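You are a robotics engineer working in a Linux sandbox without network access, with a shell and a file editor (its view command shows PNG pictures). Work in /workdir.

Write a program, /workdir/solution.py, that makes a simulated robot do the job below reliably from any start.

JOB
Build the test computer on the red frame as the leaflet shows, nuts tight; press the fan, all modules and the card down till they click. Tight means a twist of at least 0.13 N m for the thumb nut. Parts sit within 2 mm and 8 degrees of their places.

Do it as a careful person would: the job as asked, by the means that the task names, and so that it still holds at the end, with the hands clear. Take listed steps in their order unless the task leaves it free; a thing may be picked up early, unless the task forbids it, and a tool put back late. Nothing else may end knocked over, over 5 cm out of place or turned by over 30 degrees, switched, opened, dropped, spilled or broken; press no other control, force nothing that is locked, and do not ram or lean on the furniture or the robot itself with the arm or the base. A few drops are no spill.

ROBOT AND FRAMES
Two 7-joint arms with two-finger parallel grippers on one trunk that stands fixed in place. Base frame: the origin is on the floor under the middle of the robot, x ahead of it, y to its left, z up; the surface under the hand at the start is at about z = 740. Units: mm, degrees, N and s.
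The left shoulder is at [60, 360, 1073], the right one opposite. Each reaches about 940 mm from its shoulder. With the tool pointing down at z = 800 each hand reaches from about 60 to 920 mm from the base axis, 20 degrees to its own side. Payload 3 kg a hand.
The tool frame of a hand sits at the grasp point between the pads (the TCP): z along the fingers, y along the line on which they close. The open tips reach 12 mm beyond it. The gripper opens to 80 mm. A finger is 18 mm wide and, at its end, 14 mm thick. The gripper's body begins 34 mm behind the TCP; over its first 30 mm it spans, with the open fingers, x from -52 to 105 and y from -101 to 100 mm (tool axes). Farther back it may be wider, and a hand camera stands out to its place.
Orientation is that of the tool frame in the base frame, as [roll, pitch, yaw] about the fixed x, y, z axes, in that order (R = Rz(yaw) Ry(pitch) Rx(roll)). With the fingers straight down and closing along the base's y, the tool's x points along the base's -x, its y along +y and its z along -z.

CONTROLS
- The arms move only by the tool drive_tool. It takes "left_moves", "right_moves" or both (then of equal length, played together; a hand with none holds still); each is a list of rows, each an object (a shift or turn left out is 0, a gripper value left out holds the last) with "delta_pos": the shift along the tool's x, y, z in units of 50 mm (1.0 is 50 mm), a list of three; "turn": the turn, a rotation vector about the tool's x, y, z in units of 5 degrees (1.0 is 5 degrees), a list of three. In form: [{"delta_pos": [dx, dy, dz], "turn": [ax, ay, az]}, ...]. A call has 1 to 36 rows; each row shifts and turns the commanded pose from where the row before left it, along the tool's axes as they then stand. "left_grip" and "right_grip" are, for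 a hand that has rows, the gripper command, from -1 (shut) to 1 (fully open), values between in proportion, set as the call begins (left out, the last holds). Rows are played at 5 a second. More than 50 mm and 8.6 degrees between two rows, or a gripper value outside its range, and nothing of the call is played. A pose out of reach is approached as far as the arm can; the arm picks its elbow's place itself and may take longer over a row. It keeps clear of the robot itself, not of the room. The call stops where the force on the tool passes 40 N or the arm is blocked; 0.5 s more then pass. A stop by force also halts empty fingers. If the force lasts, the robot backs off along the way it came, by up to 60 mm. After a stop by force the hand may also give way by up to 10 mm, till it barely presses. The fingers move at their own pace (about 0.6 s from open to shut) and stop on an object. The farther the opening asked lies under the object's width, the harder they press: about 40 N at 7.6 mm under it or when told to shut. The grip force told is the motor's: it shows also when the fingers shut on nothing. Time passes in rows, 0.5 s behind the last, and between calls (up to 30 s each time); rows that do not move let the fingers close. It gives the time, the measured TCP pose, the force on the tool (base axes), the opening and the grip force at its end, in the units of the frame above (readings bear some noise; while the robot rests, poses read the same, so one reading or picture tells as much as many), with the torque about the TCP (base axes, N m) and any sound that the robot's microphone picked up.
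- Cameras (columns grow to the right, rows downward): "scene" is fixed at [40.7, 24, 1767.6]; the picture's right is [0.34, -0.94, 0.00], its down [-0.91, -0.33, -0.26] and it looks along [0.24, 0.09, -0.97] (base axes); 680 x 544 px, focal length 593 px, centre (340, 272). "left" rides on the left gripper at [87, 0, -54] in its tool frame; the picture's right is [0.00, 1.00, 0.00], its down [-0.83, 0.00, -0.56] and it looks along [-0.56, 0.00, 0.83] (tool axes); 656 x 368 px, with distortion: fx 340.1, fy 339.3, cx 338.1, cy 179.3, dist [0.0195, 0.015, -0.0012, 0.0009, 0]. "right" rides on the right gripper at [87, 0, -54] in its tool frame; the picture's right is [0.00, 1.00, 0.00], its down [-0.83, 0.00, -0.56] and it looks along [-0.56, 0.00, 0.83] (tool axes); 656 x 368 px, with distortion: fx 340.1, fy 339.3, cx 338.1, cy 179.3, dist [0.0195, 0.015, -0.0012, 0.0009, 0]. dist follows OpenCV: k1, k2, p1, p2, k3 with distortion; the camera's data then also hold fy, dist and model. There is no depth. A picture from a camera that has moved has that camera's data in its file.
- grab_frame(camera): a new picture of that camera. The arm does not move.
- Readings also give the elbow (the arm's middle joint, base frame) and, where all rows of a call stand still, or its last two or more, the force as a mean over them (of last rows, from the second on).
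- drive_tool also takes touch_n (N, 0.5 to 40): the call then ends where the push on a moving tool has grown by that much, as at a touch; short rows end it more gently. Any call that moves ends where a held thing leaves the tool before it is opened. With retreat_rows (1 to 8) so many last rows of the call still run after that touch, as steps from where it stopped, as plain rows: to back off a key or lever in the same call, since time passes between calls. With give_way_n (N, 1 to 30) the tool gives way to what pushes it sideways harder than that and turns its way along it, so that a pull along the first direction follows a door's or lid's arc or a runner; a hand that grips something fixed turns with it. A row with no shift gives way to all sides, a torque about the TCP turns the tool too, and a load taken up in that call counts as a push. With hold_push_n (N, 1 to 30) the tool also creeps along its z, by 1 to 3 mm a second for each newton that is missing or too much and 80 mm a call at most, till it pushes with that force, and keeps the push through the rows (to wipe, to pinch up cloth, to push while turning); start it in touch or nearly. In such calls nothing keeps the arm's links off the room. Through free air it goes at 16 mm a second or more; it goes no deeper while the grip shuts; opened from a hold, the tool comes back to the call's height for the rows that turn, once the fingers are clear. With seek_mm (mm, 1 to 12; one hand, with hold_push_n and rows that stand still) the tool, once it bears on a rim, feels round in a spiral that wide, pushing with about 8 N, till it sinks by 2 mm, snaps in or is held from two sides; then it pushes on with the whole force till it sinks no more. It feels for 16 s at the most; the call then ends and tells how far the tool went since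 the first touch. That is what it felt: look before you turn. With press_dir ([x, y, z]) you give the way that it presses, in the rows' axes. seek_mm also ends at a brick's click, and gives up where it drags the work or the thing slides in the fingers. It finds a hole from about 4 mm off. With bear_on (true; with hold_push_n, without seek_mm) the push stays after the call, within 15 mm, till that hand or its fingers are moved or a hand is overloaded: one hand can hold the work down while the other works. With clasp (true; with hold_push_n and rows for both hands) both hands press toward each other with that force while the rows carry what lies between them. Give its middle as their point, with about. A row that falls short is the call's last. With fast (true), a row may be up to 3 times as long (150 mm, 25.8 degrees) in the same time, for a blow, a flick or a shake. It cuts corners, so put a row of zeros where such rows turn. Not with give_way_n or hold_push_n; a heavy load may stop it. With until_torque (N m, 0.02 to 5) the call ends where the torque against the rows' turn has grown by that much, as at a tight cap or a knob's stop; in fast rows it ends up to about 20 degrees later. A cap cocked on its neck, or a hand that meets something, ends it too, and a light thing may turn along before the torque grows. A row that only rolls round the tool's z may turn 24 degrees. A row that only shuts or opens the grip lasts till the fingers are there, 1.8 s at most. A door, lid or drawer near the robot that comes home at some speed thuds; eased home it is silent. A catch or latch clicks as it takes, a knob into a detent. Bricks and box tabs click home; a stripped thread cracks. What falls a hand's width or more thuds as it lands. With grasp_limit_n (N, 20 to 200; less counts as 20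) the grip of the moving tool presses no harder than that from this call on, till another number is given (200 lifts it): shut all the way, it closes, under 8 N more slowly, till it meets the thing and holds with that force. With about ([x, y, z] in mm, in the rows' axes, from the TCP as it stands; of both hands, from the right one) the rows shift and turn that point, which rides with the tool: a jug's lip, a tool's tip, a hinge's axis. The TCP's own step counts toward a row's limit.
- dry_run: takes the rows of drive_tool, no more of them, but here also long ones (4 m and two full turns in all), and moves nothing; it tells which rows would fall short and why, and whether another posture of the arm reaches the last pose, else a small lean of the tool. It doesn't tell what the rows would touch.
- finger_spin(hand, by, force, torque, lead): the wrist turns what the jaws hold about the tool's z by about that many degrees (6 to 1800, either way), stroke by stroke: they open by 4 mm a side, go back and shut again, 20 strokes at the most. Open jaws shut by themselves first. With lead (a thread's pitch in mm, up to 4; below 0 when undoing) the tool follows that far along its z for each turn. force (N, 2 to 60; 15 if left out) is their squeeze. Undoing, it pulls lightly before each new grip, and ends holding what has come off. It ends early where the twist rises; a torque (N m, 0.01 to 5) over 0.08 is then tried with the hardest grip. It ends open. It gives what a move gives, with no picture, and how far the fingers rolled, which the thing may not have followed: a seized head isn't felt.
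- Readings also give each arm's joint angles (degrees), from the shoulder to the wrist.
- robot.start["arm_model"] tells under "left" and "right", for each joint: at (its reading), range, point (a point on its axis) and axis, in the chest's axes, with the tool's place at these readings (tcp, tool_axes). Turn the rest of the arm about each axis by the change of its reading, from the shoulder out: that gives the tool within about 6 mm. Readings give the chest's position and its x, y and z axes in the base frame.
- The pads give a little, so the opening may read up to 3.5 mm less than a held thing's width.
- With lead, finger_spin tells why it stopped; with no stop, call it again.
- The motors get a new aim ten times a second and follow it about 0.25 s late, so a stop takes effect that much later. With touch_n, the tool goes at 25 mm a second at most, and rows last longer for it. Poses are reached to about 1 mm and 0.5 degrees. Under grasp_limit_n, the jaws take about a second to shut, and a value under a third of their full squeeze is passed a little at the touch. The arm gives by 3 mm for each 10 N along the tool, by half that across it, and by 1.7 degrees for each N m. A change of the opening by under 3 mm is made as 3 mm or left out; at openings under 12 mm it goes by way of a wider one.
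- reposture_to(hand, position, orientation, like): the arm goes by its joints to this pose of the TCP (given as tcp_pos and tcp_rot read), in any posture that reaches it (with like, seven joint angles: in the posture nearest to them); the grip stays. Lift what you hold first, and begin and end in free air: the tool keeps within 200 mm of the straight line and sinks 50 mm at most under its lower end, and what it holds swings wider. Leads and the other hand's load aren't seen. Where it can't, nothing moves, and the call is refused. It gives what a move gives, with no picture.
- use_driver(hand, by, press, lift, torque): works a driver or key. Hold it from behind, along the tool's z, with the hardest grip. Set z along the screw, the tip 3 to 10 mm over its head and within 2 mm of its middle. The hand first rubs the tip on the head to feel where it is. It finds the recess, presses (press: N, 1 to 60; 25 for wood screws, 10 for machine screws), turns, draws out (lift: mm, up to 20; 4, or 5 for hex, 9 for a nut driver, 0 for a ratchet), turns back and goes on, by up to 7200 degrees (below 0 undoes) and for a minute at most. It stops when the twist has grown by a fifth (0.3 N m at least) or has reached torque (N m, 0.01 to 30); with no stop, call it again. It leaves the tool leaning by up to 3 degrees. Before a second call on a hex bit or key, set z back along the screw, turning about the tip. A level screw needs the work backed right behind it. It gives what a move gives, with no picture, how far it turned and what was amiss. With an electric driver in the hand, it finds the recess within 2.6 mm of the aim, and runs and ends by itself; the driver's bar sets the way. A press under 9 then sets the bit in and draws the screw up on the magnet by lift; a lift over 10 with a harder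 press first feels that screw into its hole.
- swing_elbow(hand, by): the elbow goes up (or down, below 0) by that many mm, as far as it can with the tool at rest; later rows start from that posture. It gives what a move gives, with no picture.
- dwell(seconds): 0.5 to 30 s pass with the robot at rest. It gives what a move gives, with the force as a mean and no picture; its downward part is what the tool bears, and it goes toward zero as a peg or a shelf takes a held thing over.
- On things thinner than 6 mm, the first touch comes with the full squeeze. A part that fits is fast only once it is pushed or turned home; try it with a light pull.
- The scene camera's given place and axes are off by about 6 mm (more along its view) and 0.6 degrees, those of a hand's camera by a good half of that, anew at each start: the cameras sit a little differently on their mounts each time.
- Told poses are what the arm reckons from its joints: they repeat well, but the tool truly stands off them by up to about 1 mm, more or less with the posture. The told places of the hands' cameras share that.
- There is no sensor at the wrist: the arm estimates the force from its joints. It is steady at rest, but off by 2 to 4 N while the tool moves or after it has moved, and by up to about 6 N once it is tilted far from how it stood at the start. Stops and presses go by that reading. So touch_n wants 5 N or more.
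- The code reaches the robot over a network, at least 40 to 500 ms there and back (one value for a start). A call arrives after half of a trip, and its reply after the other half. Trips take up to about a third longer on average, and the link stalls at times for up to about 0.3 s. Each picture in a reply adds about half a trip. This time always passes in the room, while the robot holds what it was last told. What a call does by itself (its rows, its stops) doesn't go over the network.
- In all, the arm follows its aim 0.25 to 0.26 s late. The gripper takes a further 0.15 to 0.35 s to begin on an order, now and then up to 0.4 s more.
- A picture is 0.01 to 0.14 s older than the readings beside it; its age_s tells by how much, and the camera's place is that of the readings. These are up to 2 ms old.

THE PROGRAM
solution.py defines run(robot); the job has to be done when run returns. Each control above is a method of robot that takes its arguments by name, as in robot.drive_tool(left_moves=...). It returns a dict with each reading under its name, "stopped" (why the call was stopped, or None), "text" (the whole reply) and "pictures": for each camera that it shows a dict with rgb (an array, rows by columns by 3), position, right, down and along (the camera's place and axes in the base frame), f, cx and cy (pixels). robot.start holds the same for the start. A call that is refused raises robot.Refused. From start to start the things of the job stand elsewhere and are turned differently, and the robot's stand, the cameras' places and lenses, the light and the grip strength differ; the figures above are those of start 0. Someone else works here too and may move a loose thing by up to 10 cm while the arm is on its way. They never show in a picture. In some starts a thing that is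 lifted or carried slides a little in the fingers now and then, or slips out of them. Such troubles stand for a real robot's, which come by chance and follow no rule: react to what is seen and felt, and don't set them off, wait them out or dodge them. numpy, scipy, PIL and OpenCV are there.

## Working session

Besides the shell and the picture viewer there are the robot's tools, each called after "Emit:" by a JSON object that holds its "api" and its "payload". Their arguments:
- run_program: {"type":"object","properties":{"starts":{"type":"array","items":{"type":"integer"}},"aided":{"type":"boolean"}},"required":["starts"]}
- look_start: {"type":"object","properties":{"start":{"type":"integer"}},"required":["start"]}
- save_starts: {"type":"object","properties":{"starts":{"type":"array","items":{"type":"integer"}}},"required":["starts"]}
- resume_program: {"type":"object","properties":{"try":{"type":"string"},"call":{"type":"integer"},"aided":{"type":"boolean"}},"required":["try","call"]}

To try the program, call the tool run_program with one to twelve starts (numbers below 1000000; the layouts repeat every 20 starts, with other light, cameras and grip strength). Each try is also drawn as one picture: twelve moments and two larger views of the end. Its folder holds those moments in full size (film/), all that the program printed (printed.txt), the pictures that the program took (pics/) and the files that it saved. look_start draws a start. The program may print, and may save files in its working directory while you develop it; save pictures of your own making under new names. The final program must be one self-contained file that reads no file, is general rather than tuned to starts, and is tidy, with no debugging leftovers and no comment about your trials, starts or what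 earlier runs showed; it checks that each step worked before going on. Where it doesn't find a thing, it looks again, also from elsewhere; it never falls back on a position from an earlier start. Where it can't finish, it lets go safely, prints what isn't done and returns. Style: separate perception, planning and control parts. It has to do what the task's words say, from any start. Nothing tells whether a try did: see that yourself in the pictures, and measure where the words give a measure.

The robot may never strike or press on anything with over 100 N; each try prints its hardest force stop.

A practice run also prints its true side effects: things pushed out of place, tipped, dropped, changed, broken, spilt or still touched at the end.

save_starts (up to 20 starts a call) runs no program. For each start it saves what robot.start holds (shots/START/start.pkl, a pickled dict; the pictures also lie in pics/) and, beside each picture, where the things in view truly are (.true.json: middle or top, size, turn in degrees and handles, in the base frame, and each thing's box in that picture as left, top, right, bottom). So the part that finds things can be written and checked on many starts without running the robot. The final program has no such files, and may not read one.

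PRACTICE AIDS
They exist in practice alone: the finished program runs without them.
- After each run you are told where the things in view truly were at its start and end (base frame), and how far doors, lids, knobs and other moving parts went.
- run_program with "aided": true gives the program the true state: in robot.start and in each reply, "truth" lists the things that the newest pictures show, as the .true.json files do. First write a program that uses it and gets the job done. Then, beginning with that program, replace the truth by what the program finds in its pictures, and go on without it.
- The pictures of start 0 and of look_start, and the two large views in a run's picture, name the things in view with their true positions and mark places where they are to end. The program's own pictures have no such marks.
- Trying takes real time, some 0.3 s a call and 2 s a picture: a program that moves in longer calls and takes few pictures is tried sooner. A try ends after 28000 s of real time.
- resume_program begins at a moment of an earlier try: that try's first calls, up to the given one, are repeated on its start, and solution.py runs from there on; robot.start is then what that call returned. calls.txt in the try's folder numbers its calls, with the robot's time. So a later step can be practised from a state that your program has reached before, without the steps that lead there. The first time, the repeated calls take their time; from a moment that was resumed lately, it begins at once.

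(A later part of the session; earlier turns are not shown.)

```bash
cd /workdir && cat > dev/base.py <<'EOF'
import numpy as np, cv2, json
from scipy.spatial.transform import Rotation as Rot
DOWN=np.diag([-1.,1.,-1.])
def rz(a): return Rot.from_euler('z',a,degrees=True).as_matrix()
def ry(a): return Rot.from_euler('y',a,degrees=True).as_matrix()
def rx(a): return Rot.from_euler('x',a,degrees=True).as_matrix()
CAMOFF=np.array([87.,0,-54])
class Bot:
    def __init__(s,robot): s.r=robot; s.last=dict(robot.start); s.n=0
    def upd(s,o):
        s.last.update(o); return o
    def pose(s,h):
        return np.array(s.last[h+'_tcp_pos'],float),Rot.from_euler('xyz',s.last[h+'_tcp_rot'],degrees=True).as_matrix()
    def rows(s,p0,R0,p1,R1,step=45,turn=8):
        rv=Rot.from_matrix(R0.T@R1).as_rotvec(degrees=True)
        n=max(1,int(np.ceil(max(np.linalg.norm(p1-p0)/step,np.linalg.norm(rv)/turn))))
        out=[];R=R0
        for i in range(n):
            out.append({'delta_pos':list(map(float,R.T@(p1-p0)/n/50)),'turn':list(map(float,rv/n/5))})
            R=R@Rot.from_rotvec(rv/n,degrees=True).as_matrix()
        return out
    def move(s,h,p,R=None,step=45,turn=8,grip=None,**kw):
        p0,R0=s.pose(h)
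        if R is None:R=R0
        rows=s.rows(p0,R0,np.array(p,float),R,step,turn)
        for i in range(0,len(rows),36):
            a={h+'_moves':rows[i:i+36]}
            if grip is not None:a[h+'_grip']=grip
            o=s.upd(s.r.drive_tool(**a,**kw))
            if o['stopped']:break
        return o
    def grip(s,h,g,**kw):
        return s.upd(s.r.drive_tool(**{h+'_moves':[{}],h+'_grip':g},**kw))
    def pic(s,c):
        return s.r.grab_frame(camera=c)['pictures'][c]
EOF
cat dev/base.py > solution.py; cat >> solution.py <<'EOF'
def run(robot):
    b=Bot(robot)
    print([x['name'] for x in robot.start.get('truth',[])] if isinstance(robot.start.get('truth'),list) else robot.start.get('truth'))
    o=b.move('left',[400,520,1050],DOWN); print(o['text']); print(o.keys())
    R=ry(-19)@DOWN
    up=np.array([188,0,255.]);up/=np.linalg.norm(up); n=np.array([-up[2],0,up[0]])
    for v in [240,145,55]:
        for y in [-110,-10,95,200]:
            c=np.array([590,y,740])+up*v+n*165
            p=c-R@CAMOFF
            o=b.move('right',p,R)
            print(np.round(p,1),o['right_tcp_pos'],o['right_tcp_rot'],o['stopped'],o['clock'],list(o['pictures'].keys()))
            o=robot.grab_frame(camera='right')
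    print(o['text'],o.keys())
    b.move('right',[400,-100,1000],DOWN)
EOF
```

```text
(no output)
```

Emit:
{"api": "run_program", "payload": {"starts": [0], "aided": true}}

```text
start 0: the program ran to its end; ended at 17 s after 26 calls; force stops 0; side effects: none; picture: runs/002_start0/film.png
truly, at the start (base frame, mm): nylon spacer middle [277.0, 190.0, 754.0], turned -158.0 degrees; nylon spacer middle [220.0, 426.0, 746.0], turned -26.0 degrees; nylon spacer middle [230.0, 196.0, 746.0], turned 102.0 degrees; nylon spacer middle [331.0, 3.0, 754.0], turned 88.0 degrees; blue main board middle [443.0, 468.0, 772.0], turned 82.0 degrees; processor middle [291.0, 460.0, 757.0], turned -85.0 degrees; alloy heat sink middle [281.0, 353.0, 763.0], turned -19.0 degrees; test drive middle [466.0, -132.0, 783.0], turned -90.0 degrees; thumb nut middle [243.0, 474.0, 755.0], turned 38.0 degrees; thumb nut middle [242.0, -154.0, 755.0], turned 40.0 degrees; thumb nut middle [305.0, 79.0, 755.0], turned 171.0 degrees; thumb nut middle [225.0, -4.0, 747.0], turned -32.0 degrees; cooler fan middle [351.0, -208.0, 754.0], turned 4.0 degrees; green memory module middle [461.0, -30.0, 764.0], turned 0.0 degrees; green memory module middle [461.0, -76.0, 764.0], turned 0.0 degrees; power module middle [273.0, -88.0, 768.0], turned -90.0 degrees
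truly, at the end (base frame, mm): nylon spacer middle [277.0, 190.0, 754.0], turned -158.0 degrees; nylon spacer middle [220.0, 426.0, 746.0], turned -26.0 degrees; nylon spacer middle [230.0, 196.0, 746.0], turned 102.0 degrees; nylon spacer middle [331.0, 3.0, 754.0], turned 88.0 degrees; blue main board middle [443.0, 468.0, 772.0], turned 82.0 degrees; processor middle [291.0, 460.0, 757.0], turned -85.0 degrees; alloy heat sink middle [281.0, 353.0, 763.0], turned -19.0 degrees; thumb nut middle [243.0, 474.0, 755.0], turned 38.0 degrees; thumb nut middle [242.0, -154.0, 755.0], turned 40.0 degrees; thumb nut middle [305.0, 79.0, 755.0], turned 171.0 degrees; thumb nut middle [225.0, -4.0, 747.0], turned -32.0 degrees; green memory module middle [461.0, -30.0, 764.0], turned 0.0 degrees; green memory module middle [461.0, -76.0, 764.0], turned 0.0 degrees; power module middle [273.0, -88.0, 768.0], turned -90.0 degrees; computer leaflet middle [683.0, 36.0, 873.0], turned -91.0 degrees; test frame middle [426.0, 150.0, 763.0], turned -90.0 degrees
['nylon spacer', 'nylon spacer', 'nylon spacer', 'nylon spacer', 'blue main board', 'processor', 'alloy heat sink', 'test drive', 'thumb nut', 'thumb nut', 'thumb nut', 'thumb nut', 'cooler fan', 'green memory module', 'green memory module', 'power module']
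clock: 1.6
left_tcp_pos: [398.9, 520.4, 1049.6]
left_tcp_rot: [-179.8, 0.0, 179.9]
left_force: [-1.1, -0.1, -0.4]
left_ft_torque: [-0.01, -0.03, -0.04]
left_finger_gap: 80.0
left_finger_force: 0.1
left_joint angles: [-12.5, -29.9, -12.4, 151.0, -7.0, 58.6, -19.7]
left_elbow: [-30.0, 357.9, 1387.0]
right_tcp_pos: [541.1, -131.6, 1012.0]
right_tcp_rot: [-180.0, 0.0, -180.0]
right_force: [0.4, 0.4, -0.3]
right_ft_torque: [-0.02, 0.06, -0.02]
right_finger_gap: 80.0
right_finger_force: 0.0
right_joint angles: [21.1, 1.3, 4.4, 126.2, -0.2, 52.5, 25.5]
right_elbow: [141.1, -322.1, 1387.0]
left joints allow a turn about the tool's z of: [230.0, -190.0]
chest position: [0.0, -0.1, 1073.2]
chest axes: [[1.0, 0.0, 0.0], [0.0, 1.0, 0.0001], [0.0, -0.0001, 1.0]]
dict_keys(['stopped', 'text', 'clock', 'left_tcp_pos', 'left_tcp_rot', 'left_force', 'left_ft_torque', 'left_finger_gap', 'left_finger_force', 'left_joint angles', 'left_elbow', 'right_tcp_pos', 'right_tcp_rot', 'right_force', 'right_ft_torque', 'right_finger_gap', 'right_finger_force', 'right_joint angles', 'right_elbow', "left joints allow a turn about the tool's z of", 'chest position', 'chest axes', 'truth', 'pictures'])
[ 699.5 -110.  1008.4] [699.4, -110.0, 1008.6] [-179.8, 18.7, 180.0] None 3.0 []
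[ 699.5  -10.  1008.4] [699.6, -10.3, 1008.0] [-179.9, 19.2, 179.8] None 4.3 []
[ 699.5   95.  1008.4] [698.7, 95.6, 1009.4] [-180.0, 19.1, -179.7] None 5.6 []
[ 699.5  200.  1008.4] [697.7, 198.2, 1007.7] [179.6, 19.2, -179.9] None 7.9 []
[ 643.1 -110.   931.9] [696.5, 181.2, 1004.0] [179.7, 18.8, 179.6] None 9.1 []
[643.1 -10.  931.9] [696.8, 180.4, 1004.2] [179.7, 18.9, 179.7] None 10.0 []
[643.1  95.  931.9] [697.1, 180.2, 1002.8] [179.8, 18.9, 179.7] None 11.0 []
[643.1 200.  931.9] [694.9, 181.9, 999.7] [179.7, 18.9, 179.7] None 11.9 []
[ 589.7 -110.   859.4] [695.2, 181.5, 999.1] [180.0, 18.4, 179.7] None 12.8 []
[589.7 -10.  859.4] [695.4, 181.6, 998.0] [179.9, 18.4, 179.7] None 13.7 []
[589.7  95.  859.4] [695.0, 181.3, 996.9] [-179.6, 18.5, 179.9] None 14.7 []
[589.7 200.  859.4] [693.3, 182.6, 994.2] [-179.6, 18.6, 179.9] None 15.6 []
taken dict_keys(['stopped', 'text', 'taken', 'truth', 'pictures'])
```

```bash
cd /workdir && ls runs/002_start0 runs/002_start0/pics | head -60; cat runs/002_start0/calls.txt | head -30
```

```text
runs/002_start0:
calls.txt
film
film.png
pics
printed.txt
solution.py

runs/002_start0/pics:
000_left.json
000_left.png
000_right.json
000_right.png
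000_scene.json
000_scene.png
003_right.json
003_right.png
005_right.json
005_right.png
008_right.json
008_right.png
010_right.json
010_right.png
012_right.json
012_right.png
014_right.json
014_right.png
017_right.json
017_right.png
019_right.json
019_right.png
021_right.json
021_right.png
023_right.json
023_right.png
025_right.json
025_right.png
027_right.json
027_right.png
1 1.6 s drive_tool
2 3.0 s drive_tool
3 3.1 s grab_frame
4 4.3 s drive_tool
5 4.4 s grab_frame
6 5.6 s drive_tool
7 5.7 s grab_frame
8 7.9 s drive_tool
9 8.0 s grab_frame
10 9.1 s drive_tool
11 9.2 s grab_frame
12 10.0 s drive_tool
13 10.1 s grab_frame
14 11.0 s drive_tool
15 11.1 s grab_frame
16 11.9 s drive_tool
17 12.0 s grab_frame
18 12.8 s drive_tool
19 12.9 s grab_frame
20 13.7 s drive_tool
21 13.8 s grab_frame
22 14.7 s drive_tool
23 14.8 s grab_frame
24 15.6 s drive_tool
25 15.7 s grab_frame
26 16.5 s drive_tool
```

View /workdir/runs/002_start0/film.png

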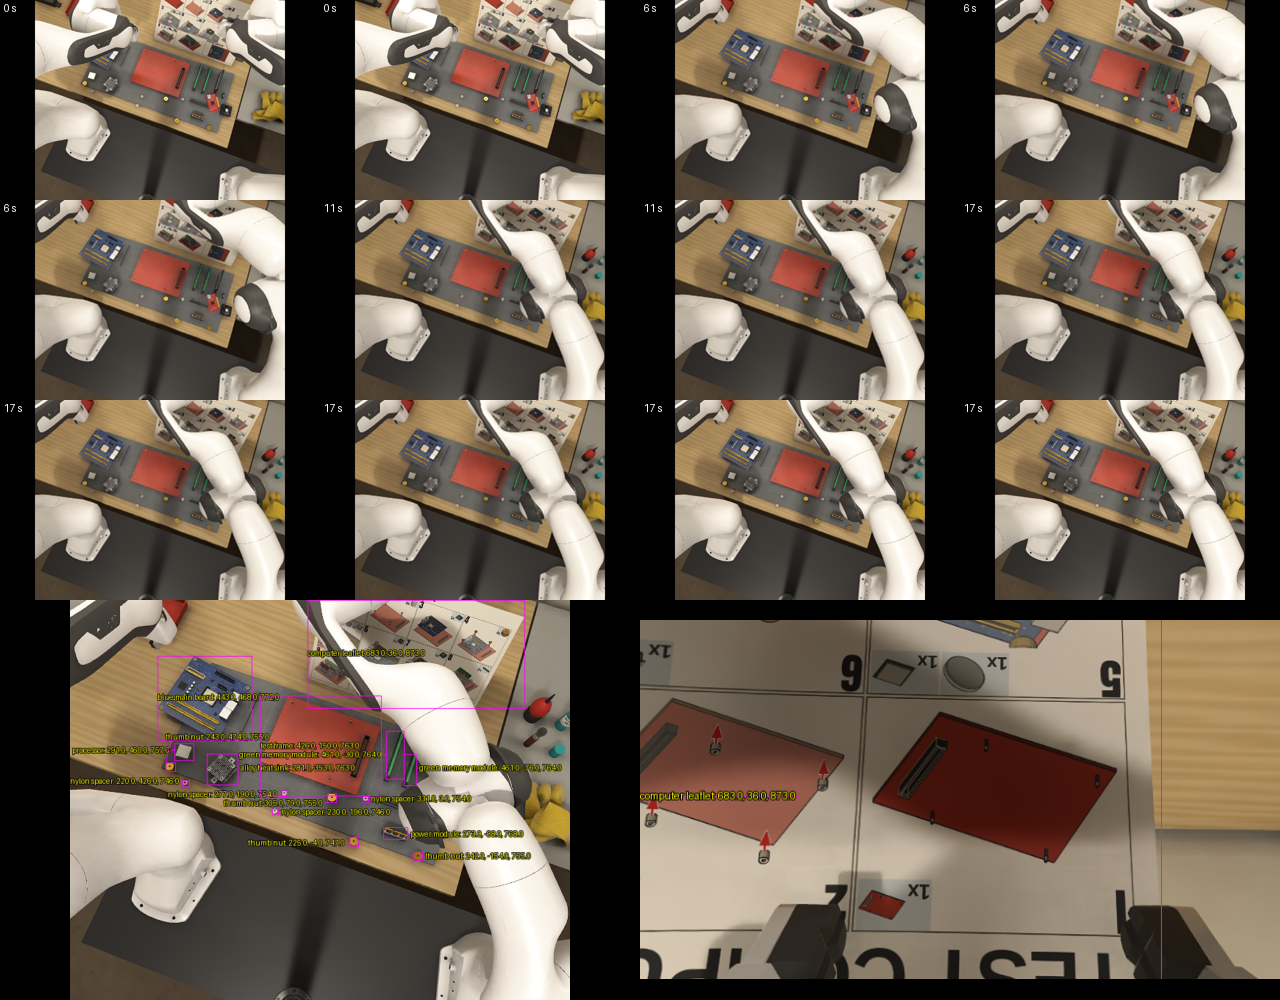

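```bash
cd /workdir && cat dev/base.py > solution.py; cat >> solution.py <<'EOF'
def run(robot):
    b=Bot(robot)
    print(robot.start['text'])
    R=ry(-19)@DOWN
    p0,R0=b.pose('right')
    print(robot.dry_run(right_moves=b.rows(p0,R0,np.array([643,-110,932.]),R))['text'])
    o=b.move('right',[643,-110,932],R); print(o['text'])
    try:
        o=b.upd(robot.reposture_to(hand='right',position=[500,-150,1000],orientation=[180,0,180],like=[21.1, 1.3, 4.4, 126.2, -0.2, 52.5, 25.5])); print(o['text'])
    except Exception as e: print(repr(e))
    up=np.array([188,0,255.]);up/=np.linalg.norm(up); n=np.array([-up[2],0,up[0]])
    for h,ys in (('right',[-110,-10]),('left',[95,200])):
      for v in [145,55]:
        for y in ys:
            c=np.array([590,y,740])+up*v+n*150
            p=c-R@CAMOFF
            o=b.move(h,p,R)
            print(np.round(p,1),o[h+'_tcp_pos'],o[h+'_tcp_rot'],o['stopped'],o['clock'])
            o=robot.grab_frame(camera=h)
      b.move(h,[400,-250 if h=='right' else 300,1000],DOWN)
EOF
```

```text
(no output)
```

Emit:
{"api": "resume_program", "payload": {"try": "002_start0", "call": 8}}

```text
start 0: the program ran to its end; ended at 31 s after 21 calls; force stops 0; side effects: none; picture: runs/003_start0/film.png
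truly, at the start (base frame, mm): nylon spacer middle [277.0, 190.0, 754.0], turned -158.0 degrees; nylon spacer middle [220.0, 426.0, 746.0], turned -26.0 degrees; nylon spacer middle [230.0, 196.0, 746.0], turned 102.0 degrees; nylon spacer middle [331.0, 3.0, 754.0], turned 88.0 degrees; blue main board middle [443.0, 468.0, 772.0], turned 82.0 degrees; processor middle [291.0, 460.0, 757.0], turned -85.0 degrees; alloy heat sink middle [281.0, 353.0, 763.0], turned -19.0 degrees; test drive middle [466.0, -132.0, 783.0], turned -90.0 degrees; thumb nut middle [243.0, 474.0, 755.0], turned 38.0 degrees; thumb nut middle [242.0, -154.0, 755.0], turned 40.0 degrees; thumb nut middle [305.0, 79.0, 755.0], turned 171.0 degrees; thumb nut middle [225.0, -4.0, 747.0], turned -32.0 degrees; cooler fan middle [351.0, -208.0, 754.0], turned 4.0 degrees; green memory module middle [461.0, -30.0, 764.0], turned 0.0 degrees; green memory module middle [461.0, -76.0, 764.0], turned 0.0 degrees; power module middle [273.0, -88.0, 768.0], turned -90.0 degrees
truly, at the end (base frame, mm): nylon spacer middle [277.0, 190.0, 754.0], turned -158.0 degrees; nylon spacer middle [220.0, 426.0, 746.0], turned -26.0 degrees; nylon spacer middle [230.0, 196.0, 746.0], turned 102.0 degrees; nylon spacer middle [331.0, 3.0, 754.0], turned 88.0 degrees; blue main board middle [443.0, 468.0, 772.0], turned 82.0 degrees; processor middle [291.0, 460.0, 757.0], turned -85.0 degrees; alloy heat sink middle [281.0, 353.0, 763.0], turned -19.0 degrees; test drive middle [466.0, -132.0, 783.0], turned -90.0 degrees; clock cell middle [416.0, -175.0, 758.0], turned 0.0 degrees; thumb nut middle [243.0, 474.0, 755.0], turned 38.0 degrees; thumb nut middle [242.0, -154.0, 755.0], turned 40.0 degrees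; thumb nut middle [305.0, 79.0, 755.0], turned 171.0 degrees; thumb nut middle [225.0, -4.0, 747.0], turned -32.0 degrees; cooler fan middle [351.0, -208.0, 754.0], turned 4.0 degrees; green memory module middle [461.0, -30.0, 764.0], turned 0.0 degrees; green memory module middle [461.0, -76.0, 764.0], turned 0.0 degrees
, 0.0]
chest position: [0.0, 0.0, 1073.2]
chest axes: [[1.0, 0.0001, 0.0], [-0.0001, 1.0, 0.0], [0.0, 0.0, 1.0]]
right hand would fall short: row 1, 2, 3, 4, 5, 6, 7, 8 (row 1: joint 4 at its end (1 is at the shoulder); short by 21.0 mm and 0.0 degrees; another posture of the arm reaches the last pose)
clock: 9.1
left_tcp_pos: [399.8, 519.9, 1049.9]
left_tcp_rot: [-180.0, 0.0, 180.0]
left_force: [-1.2, 0.5, 1.0]
left_ft_torque: [-0.1, -0.1, -0.16]
left_finger_gap: 80.0
left_finger_force: 0.1
left_joint angles: [-12.5, -29.9, -12.2, 151.0, -7.1, 58.5, -19.5]
left_elbow: [-28.9, 358.0, 1386.9]
right_tcp_pos: [696.7, 181.8, 1004.1]
right_tcp_rot: [179.8, 18.8, -179.9]
right_force: [-0.1, 0.9, 0.4]
right_ft_torque: [-0.19, -0.08, -0.19]
right_finger_gap: 80.0
right_finger_force: 0.0
right_joint angles: [43.9, 77.9, -8.9, 6.5, -3.8, 81.7, 43.0]
right_elbow: [304.0, -142.9, 1059.9]
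right hand out of reach, approached as far as the arm can: row 1 (row 1: joint 4 at its end (1 is at the shoulder); short by 21.0 mm and 0.0 degrees)
right joints allow a turn about the tool's z of: [70.0, -250.0]
chest position: [0.0, 0.0, 1073.2]
chest axes: [[1.0, 0.0, 0.0], [0.0, 1.0, -0.0001], [0.0, 0.0001, 1.0]]
clock: 13.5
left_tcp_pos: [399.7, 520.0, 1049.9]
left_tcp_rot: [-180.0, 0.0, 180.0]
left_force: [-0.8, 0.5, 0.3]
left_ft_torque: [0.09, 0.01, -0.16]
left_finger_gap: 80.0
left_finger_force: 0.0
left_joint angles: [-12.6, -29.9, -12.2, 151.0, -7.1, 58.5, -19.5]
left_elbow: [-28.9, 358.0, 1386.9]
right_tcp_pos: [500.0, -149.9, 1000.5]
right_tcp_rot: [179.9, 0.0, -179.9]
right_force: [0.8, 0.0, 0.2]
right_ft_torque: [0.01, 0.08, -0.06]
right_finger_gap: 80.0
right_finger_force: 0.0
right_joint angles: [28.5, -5.0, -3.0, 135.7, -0.2, 49.3, 25.6]
right_elbow: [109.9, -337.9, 1395.0]
chest position: [0.0, 0.0, 1073.2]
chest axes: [[1.0, -0.0001, 0.0], [0.0001, 1.0, 0.0], [0.0, 0.0, 1.0]]
[ 655.2 -110.   923. ] [655.6, -110.2, 922.7] [-179.8, 18.9, -179.9] None 14.9
[655.2 -10.  923. ] [655.2, -10.2, 922.6] [-179.7, 19.0, -180.0] None 16.2
[ 601.7 -110.   850.5] [601.4, -109.8, 850.7] [179.5, 19.1, 179.9] None 17.6
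[601.7 -10.  850.5] [601.1, -9.1, 849.1] [-179.7, 18.9, 180.0] None 18.9
[655.2  95.  923. ] [654.6, 94.7, 923.0] [-179.9, 18.9, -180.0] None 24.5
[655.2 200.  923. ] [655.8, 200.5, 923.4] [-179.8, 19.0, 179.9] None 25.8
[601.7  95.  850.5] [601.5, 96.0, 850.4] [-180.0, 19.0, -179.9] None 27.3
[601.7 200.  850.5] [601.4, 199.0, 850.9] [-180.0, 19.0, 180.0] None 28.7
```

```bash
cd /workdir && ls runs/003_start0/pics/*.png; python3 -c "
from PIL import Image
import glob
f=sorted(glob.glob('runs/003_start0/pics/*_right.png'))[-4:]+sorted(glob.glob('runs/003_start0/pics/*_left.png'))[-4:]
print(f)
t=['runs/002_start0/pics/%03d_right.png'%k for k in (10,8,5,3)]
L=t+[f[5],f[4],f[1],f[0]]+[f[7],f[6],f[3],f[2]]
W=Image.new('RGB',(500*4,368*3))
for k,p in enumerate(L):
    W.paste(Image.open(p).rotate(180).crop((68,0,568,368)),((k%4)*500,(k//4)*368))
W.save('/tmp/m1.png')
"

```

```text
runs/003_start0/pics/016_right.png
runs/003_start0/pics/018_right.png
runs/003_start0/pics/020_right.png
runs/003_start0/pics/023_right.png
runs/003_start0/pics/027_left.png
runs/003_start0/pics/029_left.png
runs/003_start0/pics/031_left.png
runs/003_start0/pics/033_left.png
['runs/003_start0/pics/016_right.png', 'runs/003_start0/pics/018_right.png', 'runs/003_start0/pics/020_right.png', 'runs/003_start0/pics/023_right.png', 'runs/003_start0/pics/027_left.png', 'runs/003_start0/pics/029_left.png', 'runs/003_start0/pics/031_left.png', 'runs/003_start0/pics/033_left.png']
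```

View /tmp/m1.png

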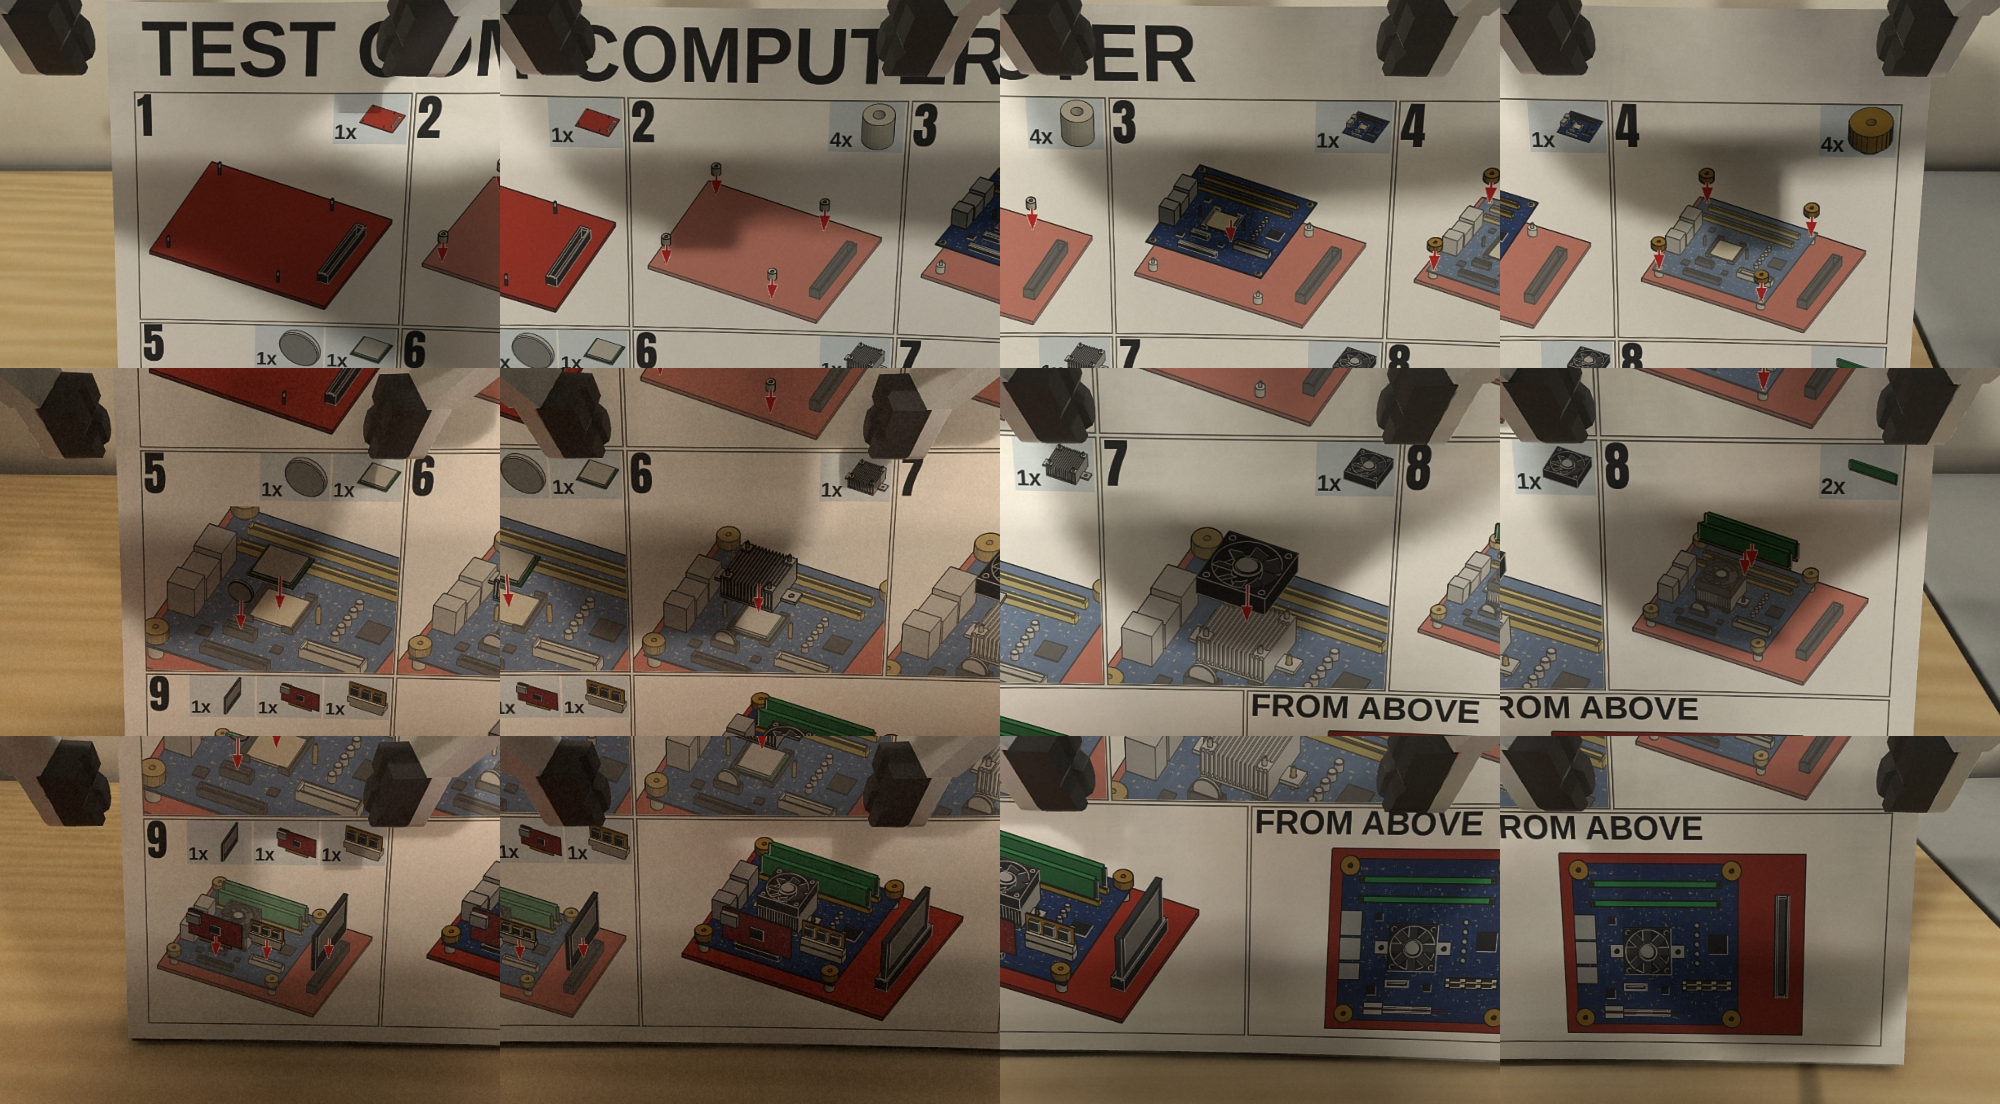

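```bash
cd /workdir && python3 -c "
from PIL import Image
import numpy as np
d='runs/003_start0/pics/'
L=[('029_left',(190,80,490,310)),('027_left',(190,80,490,310)),('033_left',(200,80,500,310)),('031_left',(200,80,500,310)),('020_right',(110,90,410,320)),('018_right',(170,100,470,330))]
W=Image.new('RGB',(660*3,506*2))
for k,(p,b) in enumerate(L):
    im=Image.open(d+p+'.png').rotate(180).crop(b).resize((660,506),Image.LANCZOS)
    a=np.array(im.convert('RGB'))/255.; a=a/np.percentile(a,98,axis=(0,1)); im=Image.fromarray((np.clip(a,0,1)**0.65*255).astype('uint8'))
    W.paste(im,((k%3)*660,(k//3)*506))
W.save('/tmp/m1.png')
"

```

```text
(no output)
```

View /tmp/m1.png

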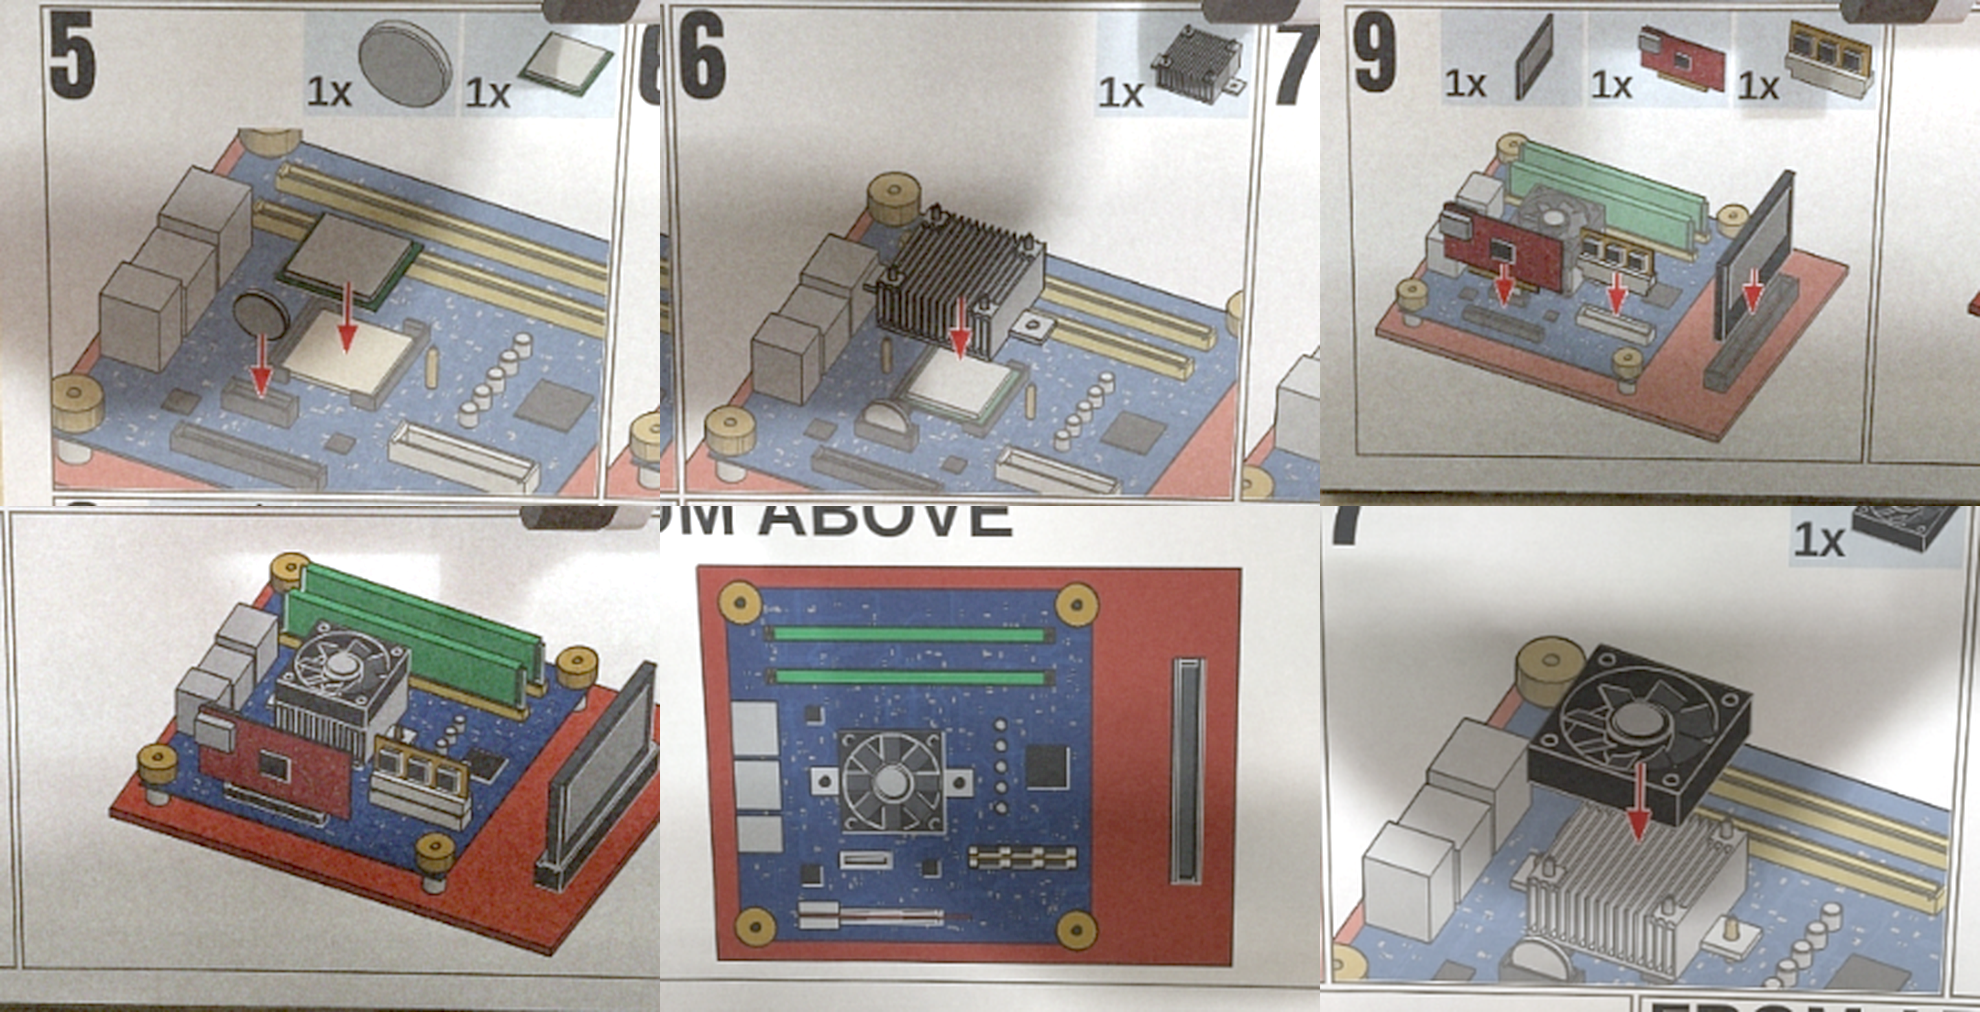

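```bash
cd /workdir && cat >> dev/base.py <<'EOF'
    def view(s,h,target,yaw,dist,pitch=0,pic=True):
        R=rz(yaw)@ry(pitch)@DOWN
        along=R@np.array([-0.5635,0,0.8262])
        p=np.array(target,float)-along*dist-R@CAMOFF
        p0,R0=s.pose(h)
        o=s.move(h,p,R)
        if 'out of reach' in o['text'] or o['stopped']: print('!!',target,yaw,o['stopped'],[l for l in o['text'].split('\n') if 'reach' in l])
        s.upd(s.r.dwell(seconds=0.7))
        if pic: return s.pic(h)
EOF
cat dev/base.py > solution.py; cat >> solution.py <<'EOF'
def run(robot):
    b=Bot(robot)
    T={x['name']:np.array(x['centre']) for x in robot.start['truth']}
    F=T['test drive']+np.array([-40,282,-31])
    b.move('right',[350,-450,1050],DOWN)
    b.move('left',[350,450,1050],DOWN)
    if abs(T['blue main board'][0]-485)<3:
        h='left'
        B=T['blue main board']*[1,1,0]+[0,0,760]
        for yaw,pitch,d in [(0,34,230),(0,0,220),(90,0,220),(90,30,220),(-90,0,220),(-90,30,220),(-170,20,220)]:
            b.view(h,B,yaw,d,pitch)
        b.view(h,B,-90,260,20,pic=False)
        for dx,dy in [(-45,-40),(45,-40),(45,40),(-45,40)]:
            b.view(h,B+[dx,dy,0],0,150,34)
        for n in ['processor','alloy heat sink']:
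            for yaw,pitch,d in [(0,34,150),(0,0,150),(80,0,150),(-80,0,150),(-80,-20,160)]:
                b.view(h,T[n],yaw,d,pitch)
        b.move(h,[350,250,1000],DOWN)
        for yaw,pitch,d in [(0,34,260),(0,0,240),(-90,0,240),(-90,30,260)]:
            b.view(h,F,yaw,d,pitch)
        for dx,dy in [(-78,100),(78,100),(78,-55),(-78,-55)]:
            b.view(h,F+[dx,dy,0],-45,150,0)
        for x in robot.start['truth']:
            if x['name']=='thumb nut' and x['centre'][1]>100:
                b.view(h,x['centre'],-45,130,0); b.view(h,x['centre'],-80,140,20)
    else:
        h='right'
        for P in [F+[35,-203,15],F+[40,-282,35],F+[-10,-325,5],F+[-85,-215,20],F+[-153,-238,15],T['cooler fan']]:
            for yaw,pitch,d in [(0,34,190),(0,0,190),(85,0,190),(-85,0,190)]:
                b.view(h,P,yaw,d,pitch)
            b.view(h,P,0,240,0,pic=False)
        b.view(h,F+[0,-105,10],0,170,34);b.view(h,F+[0,-105,10],70,170,0);b.view(h,F+[0,-105,10],0,170,0)
    print([(x['name'],x['centre'],x['size'],x['yaw']) for x in b.last['truth']])
EOF
```

```text
(no output)
```

Emit:
{"api": "run_program", "payload": {"starts": [16,15], "aided": true}}

```text
start 16: the program ran to its end; ended at 115 s after 110 calls; force stops 0; side effects: none; picture: runs/004_start16/film.png
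truly, at the start (base frame, mm): nylon spacer middle [521.0, 289.0, 754.0], turned 115.0 degrees; nylon spacer middle [226.0, 271.0, 746.0], turned 18.0 degrees; nylon spacer middle [325.0, -50.0, 754.0], turned -125.0 degrees; nylon spacer middle [504.0, 256.0, 754.0], turned 105.0 degrees; blue main board middle [485.0, 402.0, 770.0], turned -4.0 degrees; processor middle [291.0, 410.0, 757.0], turned -85.0 degrees; alloy heat sink middle [296.0, 322.0, 763.0], turned -93.0 degrees; test drive middle [466.0, -182.0, 783.0], turned -90.0 degrees; clock cell middle [416.0, -225.0, 758.0], turned 0.0 degrees; thumb nut middle [223.0, 222.0, 749.0], turned 81.0 degrees; thumb nut middle [221.0, 153.0, 747.0], turned 174.0 degrees; thumb nut middle [286.0, 169.0, 755.0], turned 118.0 degrees; thumb nut middle [215.0, -173.0, 749.0], turned 107.0 degrees; cooler fan middle [337.0, -248.0, 755.0], turned 113.0 degrees; green memory module middle [461.0, -80.0, 764.0], turned 0.0 degrees; green memory module middle [461.0, -126.0, 764.0], turned 0.0 degrees
truly, at the end (base frame, mm): nylon spacer middle [521.0, 289.0, 754.0], turned 115.0 degrees; nylon spacer middle [226.0, 271.0, 746.0], turned 18.0 degrees; nylon spacer middle [325.0, -50.0, 754.0], turned -125.0 degrees; nylon spacer middle [504.0, 256.0, 754.0], turned 105.0 degrees; blue main board middle [485.0, 402.0, 770.0], turned -4.0 degrees; processor middle [291.0, 410.0, 757.0], turned -85.0 degrees; alloy heat sink middle [296.0, 322.0, 763.0], turned -93.0 degrees; test drive middle [466.0, -182.0, 783.0], turned -90.0 degrees; clock cell middle [416.0, -225.0, 758.0], turned 0.0 degrees; thumb nut middle [223.0, 222.0, 749.0], turned 81.0 degrees; thumb nut middle [221.0, 153.0, 747.0], turned 174.0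 degrees; thumb nut middle [286.0, 169.0, 755.0], turned 118.0 degrees; thumb nut middle [215.0, -173.0, 749.0], turned 107.0 degrees; cooler fan middle [337.0, -248.0, 755.0], turned 113.0 degrees; green memory module middle [461.0, -80.0, 764.0], turned 0.0 degrees; green memory module middle [461.0, -126.0, 764.0], turned 0.0 degrees
nd out of reach, approached as far as the arm can: row 14 (row 14: joint 4 at its end (1 is at the shoulder); short by 5.0 mm and 2.0 degrees)']
!! [291. 410. 757.] -80 None ['left hand out of reach, approached as far as the arm can: row 6 (row 6: joint 4 at its end (1 is at the shoulder); short by 2.0 mm and 4.0 degrees)']
!! [291. 410. 757.] -80 None ['left hand out of reach, approached as far as the arm can: row 1 (row 1: joint 4 at its end (1 is at the shoulder); short by 2.0 mm and 4.0 degrees)']
!! [296. 322. 763.] 0 None ['left hand out of reach, approached as far as the arm can: row 5 (row 5: joint 4 at its end (1 is at the shoulder); short by 4.0 mm and 3.0 degrees)']
!! [296. 322. 763.] 80 None ['left hand out of reach, approached as far as the arm can: row 2 (row 2: joint 4 at its end (1 is at the shoulder); short by 2.0 mm and 4.0 degrees)']
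!! [296. 322. 763.] -80 None ['left hand out of reach, approached as far as the arm can: row 3 (row 3: joint 4 at its end (1 is at the shoulder); short by 2.0 mm and 8.0 degrees)']
!! [296. 322. 763.] -80 None ['left hand out of reach, approached as far as the arm can: row 1 (row 1: joint 4 at its end (1 is at the shoulder); short by 3.0 mm and 6.0 degrees)']
!! [223.0, 222.0, 749.0] -45 None ['left hand out of reach, approached as far as the arm can: row 5 (row 5: joint 4 at its end (1 is at the shoulder); short by 16.0 mm and 0.0 degrees)']
[('nylon spacer', [521.0, 289.0, 754.0], [12.0, 12.0, 12.0], 115.0), ('nylon spacer', [226.0, 271.0, 746.0], [12.0, 12.0, 12.0], 18.0), ('nylon spacer', [325.0, -50.0, 754.0], [12.0, 12.0, 12.0], -125.0), ('nylon spacer', [504.0, 256.0, 754.0], [12.0, 12.0, 12.0], 105.0), ('blue main board', [485.0, 402.0, 770.0], [170.0, 170.0, 30.0], -4.0), ('processor', [291.0, 410.0, 757.0], [38.0, 38.0, 5.0], -85.0), ('alloy heat sink', [296.0, 322.0, 763.0], [78.0, 50.0, 31.0], -93.0), ('test drive', [466.0, -182.0, 783.0], [7.0, 100.0, 70.0], -90.0), ('clock cell', [416.0, -225.0, 758.0], [20.0, 3.0, 20.0], 0.0), ('thumb nut', [223.0, 222.0, 749.0], [20.0, 20.0, 15.0], 81.0), ('thumb nut', [221.0, 153.0, 747.0], [20.0, 20.0, 15.0], 174.0), ('thumb nut', [286.0, 169.0, 755.0], [20.0, 20.0, 15.0], 118.0), ('thumb nut', [215.0, -173.0, 749.0], [20.0, 20.0, 15.0], 107.0), ('cooler fan', [337.0, -248.0, 755.0], [50.0, 50.0, 15.0], 113.0), ('green memory module', [461.0, -80.0, 764.0], [133.0, 6.0, 32.0], 0.0), ('green memory module', [461.0, -126.0, 764.0], [133.0, 6.0, 32.0], 0.0)]

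start 15: the program ran to its end; ended at 152 s after 95 calls; force stops 0; side effects: none; picture: runs/004_start15/film.png
truly, at the start (base frame, mm): nylon spacer middle [251.0, 31.0, 754.0], turned -163.0 degrees; nylon spacer middle [573.0, 131.0, 746.0], turned 30.0 degrees; nylon spacer middle [311.0, 101.0, 754.0], turned -114.0 degrees; nylon spacer middle [242.0, 392.0, 754.0], turned 137.0 degrees; blue main board middle [501.0, 437.0, 769.0], turned -170.0 degrees; processor middle [291.0, 410.0, 757.0], turned -85.0 degrees; alloy heat sink middle [281.0, 305.0, 763.0], turned -102.0 degrees; test drive middle [466.0, -182.0, 783.0], turned -90.0 degrees; clock cell middle [416.0, -225.0, 758.0], turned 0.0 degrees; thumb nut middle [217.0, -171.0, 747.0], turned 105.0 degrees; thumb nut middle [392.0, -156.0, 755.0], turned -88.0 degrees; thumb nut middle [222.0, -240.0, 747.0], turned -111.0 degrees; thumb nut middle [245.0, -70.0, 755.0], turned 146.0 degrees; cooler fan middle [333.0, -214.0, 755.0], turned 61.0 degrees; green memory module middle [461.0, -80.0, 764.0], turned 0.0 degrees; green memory module middle [461.0, -126.0, 764.0], turned 0.0 degrees
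truly, at the end (base frame, mm): nylon spacer middle [573.0, 131.0, 746.0], turned 30.0 degrees; nylon spacer middle [311.0, 101.0, 754.0], turned -114.0 degrees; nylon spacer middle [242.0, 392.0, 754.0], turned 137.0 degrees; blue main board middle [501.0, 437.0, 769.0], turned -170.0 degrees; processor middle [291.0, 410.0, 757.0], turned -85.0 degrees; alloy heat sink middle [281.0, 305.0, 763.0], turned -102.0 degrees; test drive middle [466.0, -182.0, 783.0], turned -90.0 degrees; clock cell middle [416.0, -225.0, 758.0], turned 0.0 degrees; thumb nut middle [392.0, -156.0, 755.0], turned -88.0 degrees; thumb nut middle [222.0, -240.0, 747.0], turned -111.0 degrees; cooler fan middle [333.0, -214.0, 755.0], turned 61.0 degrees; green memory module middle [461.0, -80.0, 764.0], turned 0.0 degrees; green memory module middle [461.0, -126.0, 764.0], turned 0.0 degrees; power module middle [273.0, -138.0, 768.0], turned -90.0 degrees; network card middle [339.0, -125.0, 774.0], turned -90.0 degrees; test frame middle [426.0, 100.0, 763.0], turned -90.0 degrees
[('nylon spacer', [251.0, 31.0, 754.0], [12.0, 12.0, 12.0], -163.0), ('nylon spacer', [573.0, 131.0, 746.0], [12.0, 12.0, 12.0], 30.0), ('nylon spacer', [311.0, 101.0, 754.0], [12.0, 12.0, 12.0], -114.0), ('nylon spacer', [242.0, 392.0, 754.0], [12.0, 12.0, 12.0], 137.0), ('blue main board', [501.0, 437.0, 769.0], [170.0, 170.0, 30.0], -170.0), ('processor', [291.0, 410.0, 757.0], [38.0, 38.0, 5.0], -85.0), ('alloy heat sink', [281.0, 305.0, 763.0], [78.0, 50.0, 31.0], -102.0), ('test drive', [466.0, -182.0, 783.0], [7.0, 100.0, 70.0], -90.0), ('clock cell', [416.0, -225.0, 758.0], [20.0, 3.0, 20.0], 0.0), ('thumb nut', [217.0, -171.0, 747.0], [20.0, 20.0, 15.0], 105.0), ('thumb nut', [392.0, -156.0, 755.0], [20.0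, 20.0, 15.0], -88.0), ('thumb nut', [222.0, -240.0, 747.0], [20.0, 20.0, 15.0], -111.0), ('thumb nut', [245.0, -70.0, 755.0], [20.0, 20.0, 15.0], 146.0), ('cooler fan', [333.0, -214.0, 755.0], [50.0, 50.0, 15.0], 61.0), ('green memory module', [461.0, -80.0, 764.0], [133.0, 6.0, 32.0], 0.0), ('green memory module', [461.0, -126.0, 764.0], [133.0, 6.0, 32.0], 0.0)]
```

```bash
cd /workdir && cat > dev/mont.py <<'EOF'
import sys,numpy as np
from PIL import Image,ImageDraw
def mont(items,out,cols=3,cell=None,gamma=0.7):
    """items: (path or array, crop or None, label)"""
    ims=[]
    for it in items:
        p,b,l=(list(it)+[None,None])[:3] if isinstance(it,tuple) else (it,None,None)
        im=Image.open(p).convert('RGB') if isinstance(p,str) else Image.fromarray(p)
        if l is None and isinstance(p,str): l=p.split('/')[-1][:-4]
        if b: im=im.crop(b)
        if cell: im=im.resize(cell,Image.BICUBIC)
        if gamma!=1: im=Image.fromarray(((np.array(im)/255.)**gamma*255).astype('uint8'))
        if l: ImageDraw.Draw(im).text((3,3),str(l),fill=(255,255,0))
        ims.append(im)
    w=max(i.width for i in ims);h=max(i.height for i in ims)
    W=Image.new('RGB',(w*cols,h*((len(ims)+cols-1)//cols)))
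    for k,im in enumerate(ims): W.paste(im,((k%cols)*w,(k//cols)*h))
    W.save(out)
EOF
ls runs/004_start16/pics/*left.png | xargs -n1 basename | tr '\n' ' '; echo; ls runs/004_start15/pics/*right.png | xargs -n1 basename| tr '\n' ' '
python3 -c "
import sys;sys.path.insert(0,'dev')
from mont import *;import glob
f=sorted(glob.glob('runs/004_start16/pics/*left.png'))[1:]
mont([(p,(98,0,578,368)) for p in [f[i] for i in (0,1,2,4,7,8,9,10)]],'/tmp/m1.png',4,gamma=0.85)
"
```

```text
000_left.png 006_left.png 009_left.png 013_left.png 016_left.png 020_left.png 023_left.png 027_left.png 032_left.png 036_left.png 039_left.png 043_left.png 046_left.png 049_left.png 053_left.png 056_left.png 060_left.png 063_left.png 067_left.png 070_left.png 074_left.png 077_left.png 082_left.png 086_left.png 089_left.png 093_left.png 096_left.png 100_left.png 103_left.png 107_left.png 110_left.png 114_left.png 117_left.png 121_left.png 124_left.png 128_left.png 
000_right.png 006_right.png 010_right.png 013_right.png 017_right.png 023_right.png 027_right.png 030_right.png 034_right.png 040_right.png 044_right.png 047_right.png 051_right.png 057_right.png 061_right.png 064_right.png 068_right.png 074_right.png 078_right.png 081_right.png 085_right.png 091_right.png 094_right.png 098_right.png 102_right.png 108_right.png 111_right.png 115_right.png 
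```

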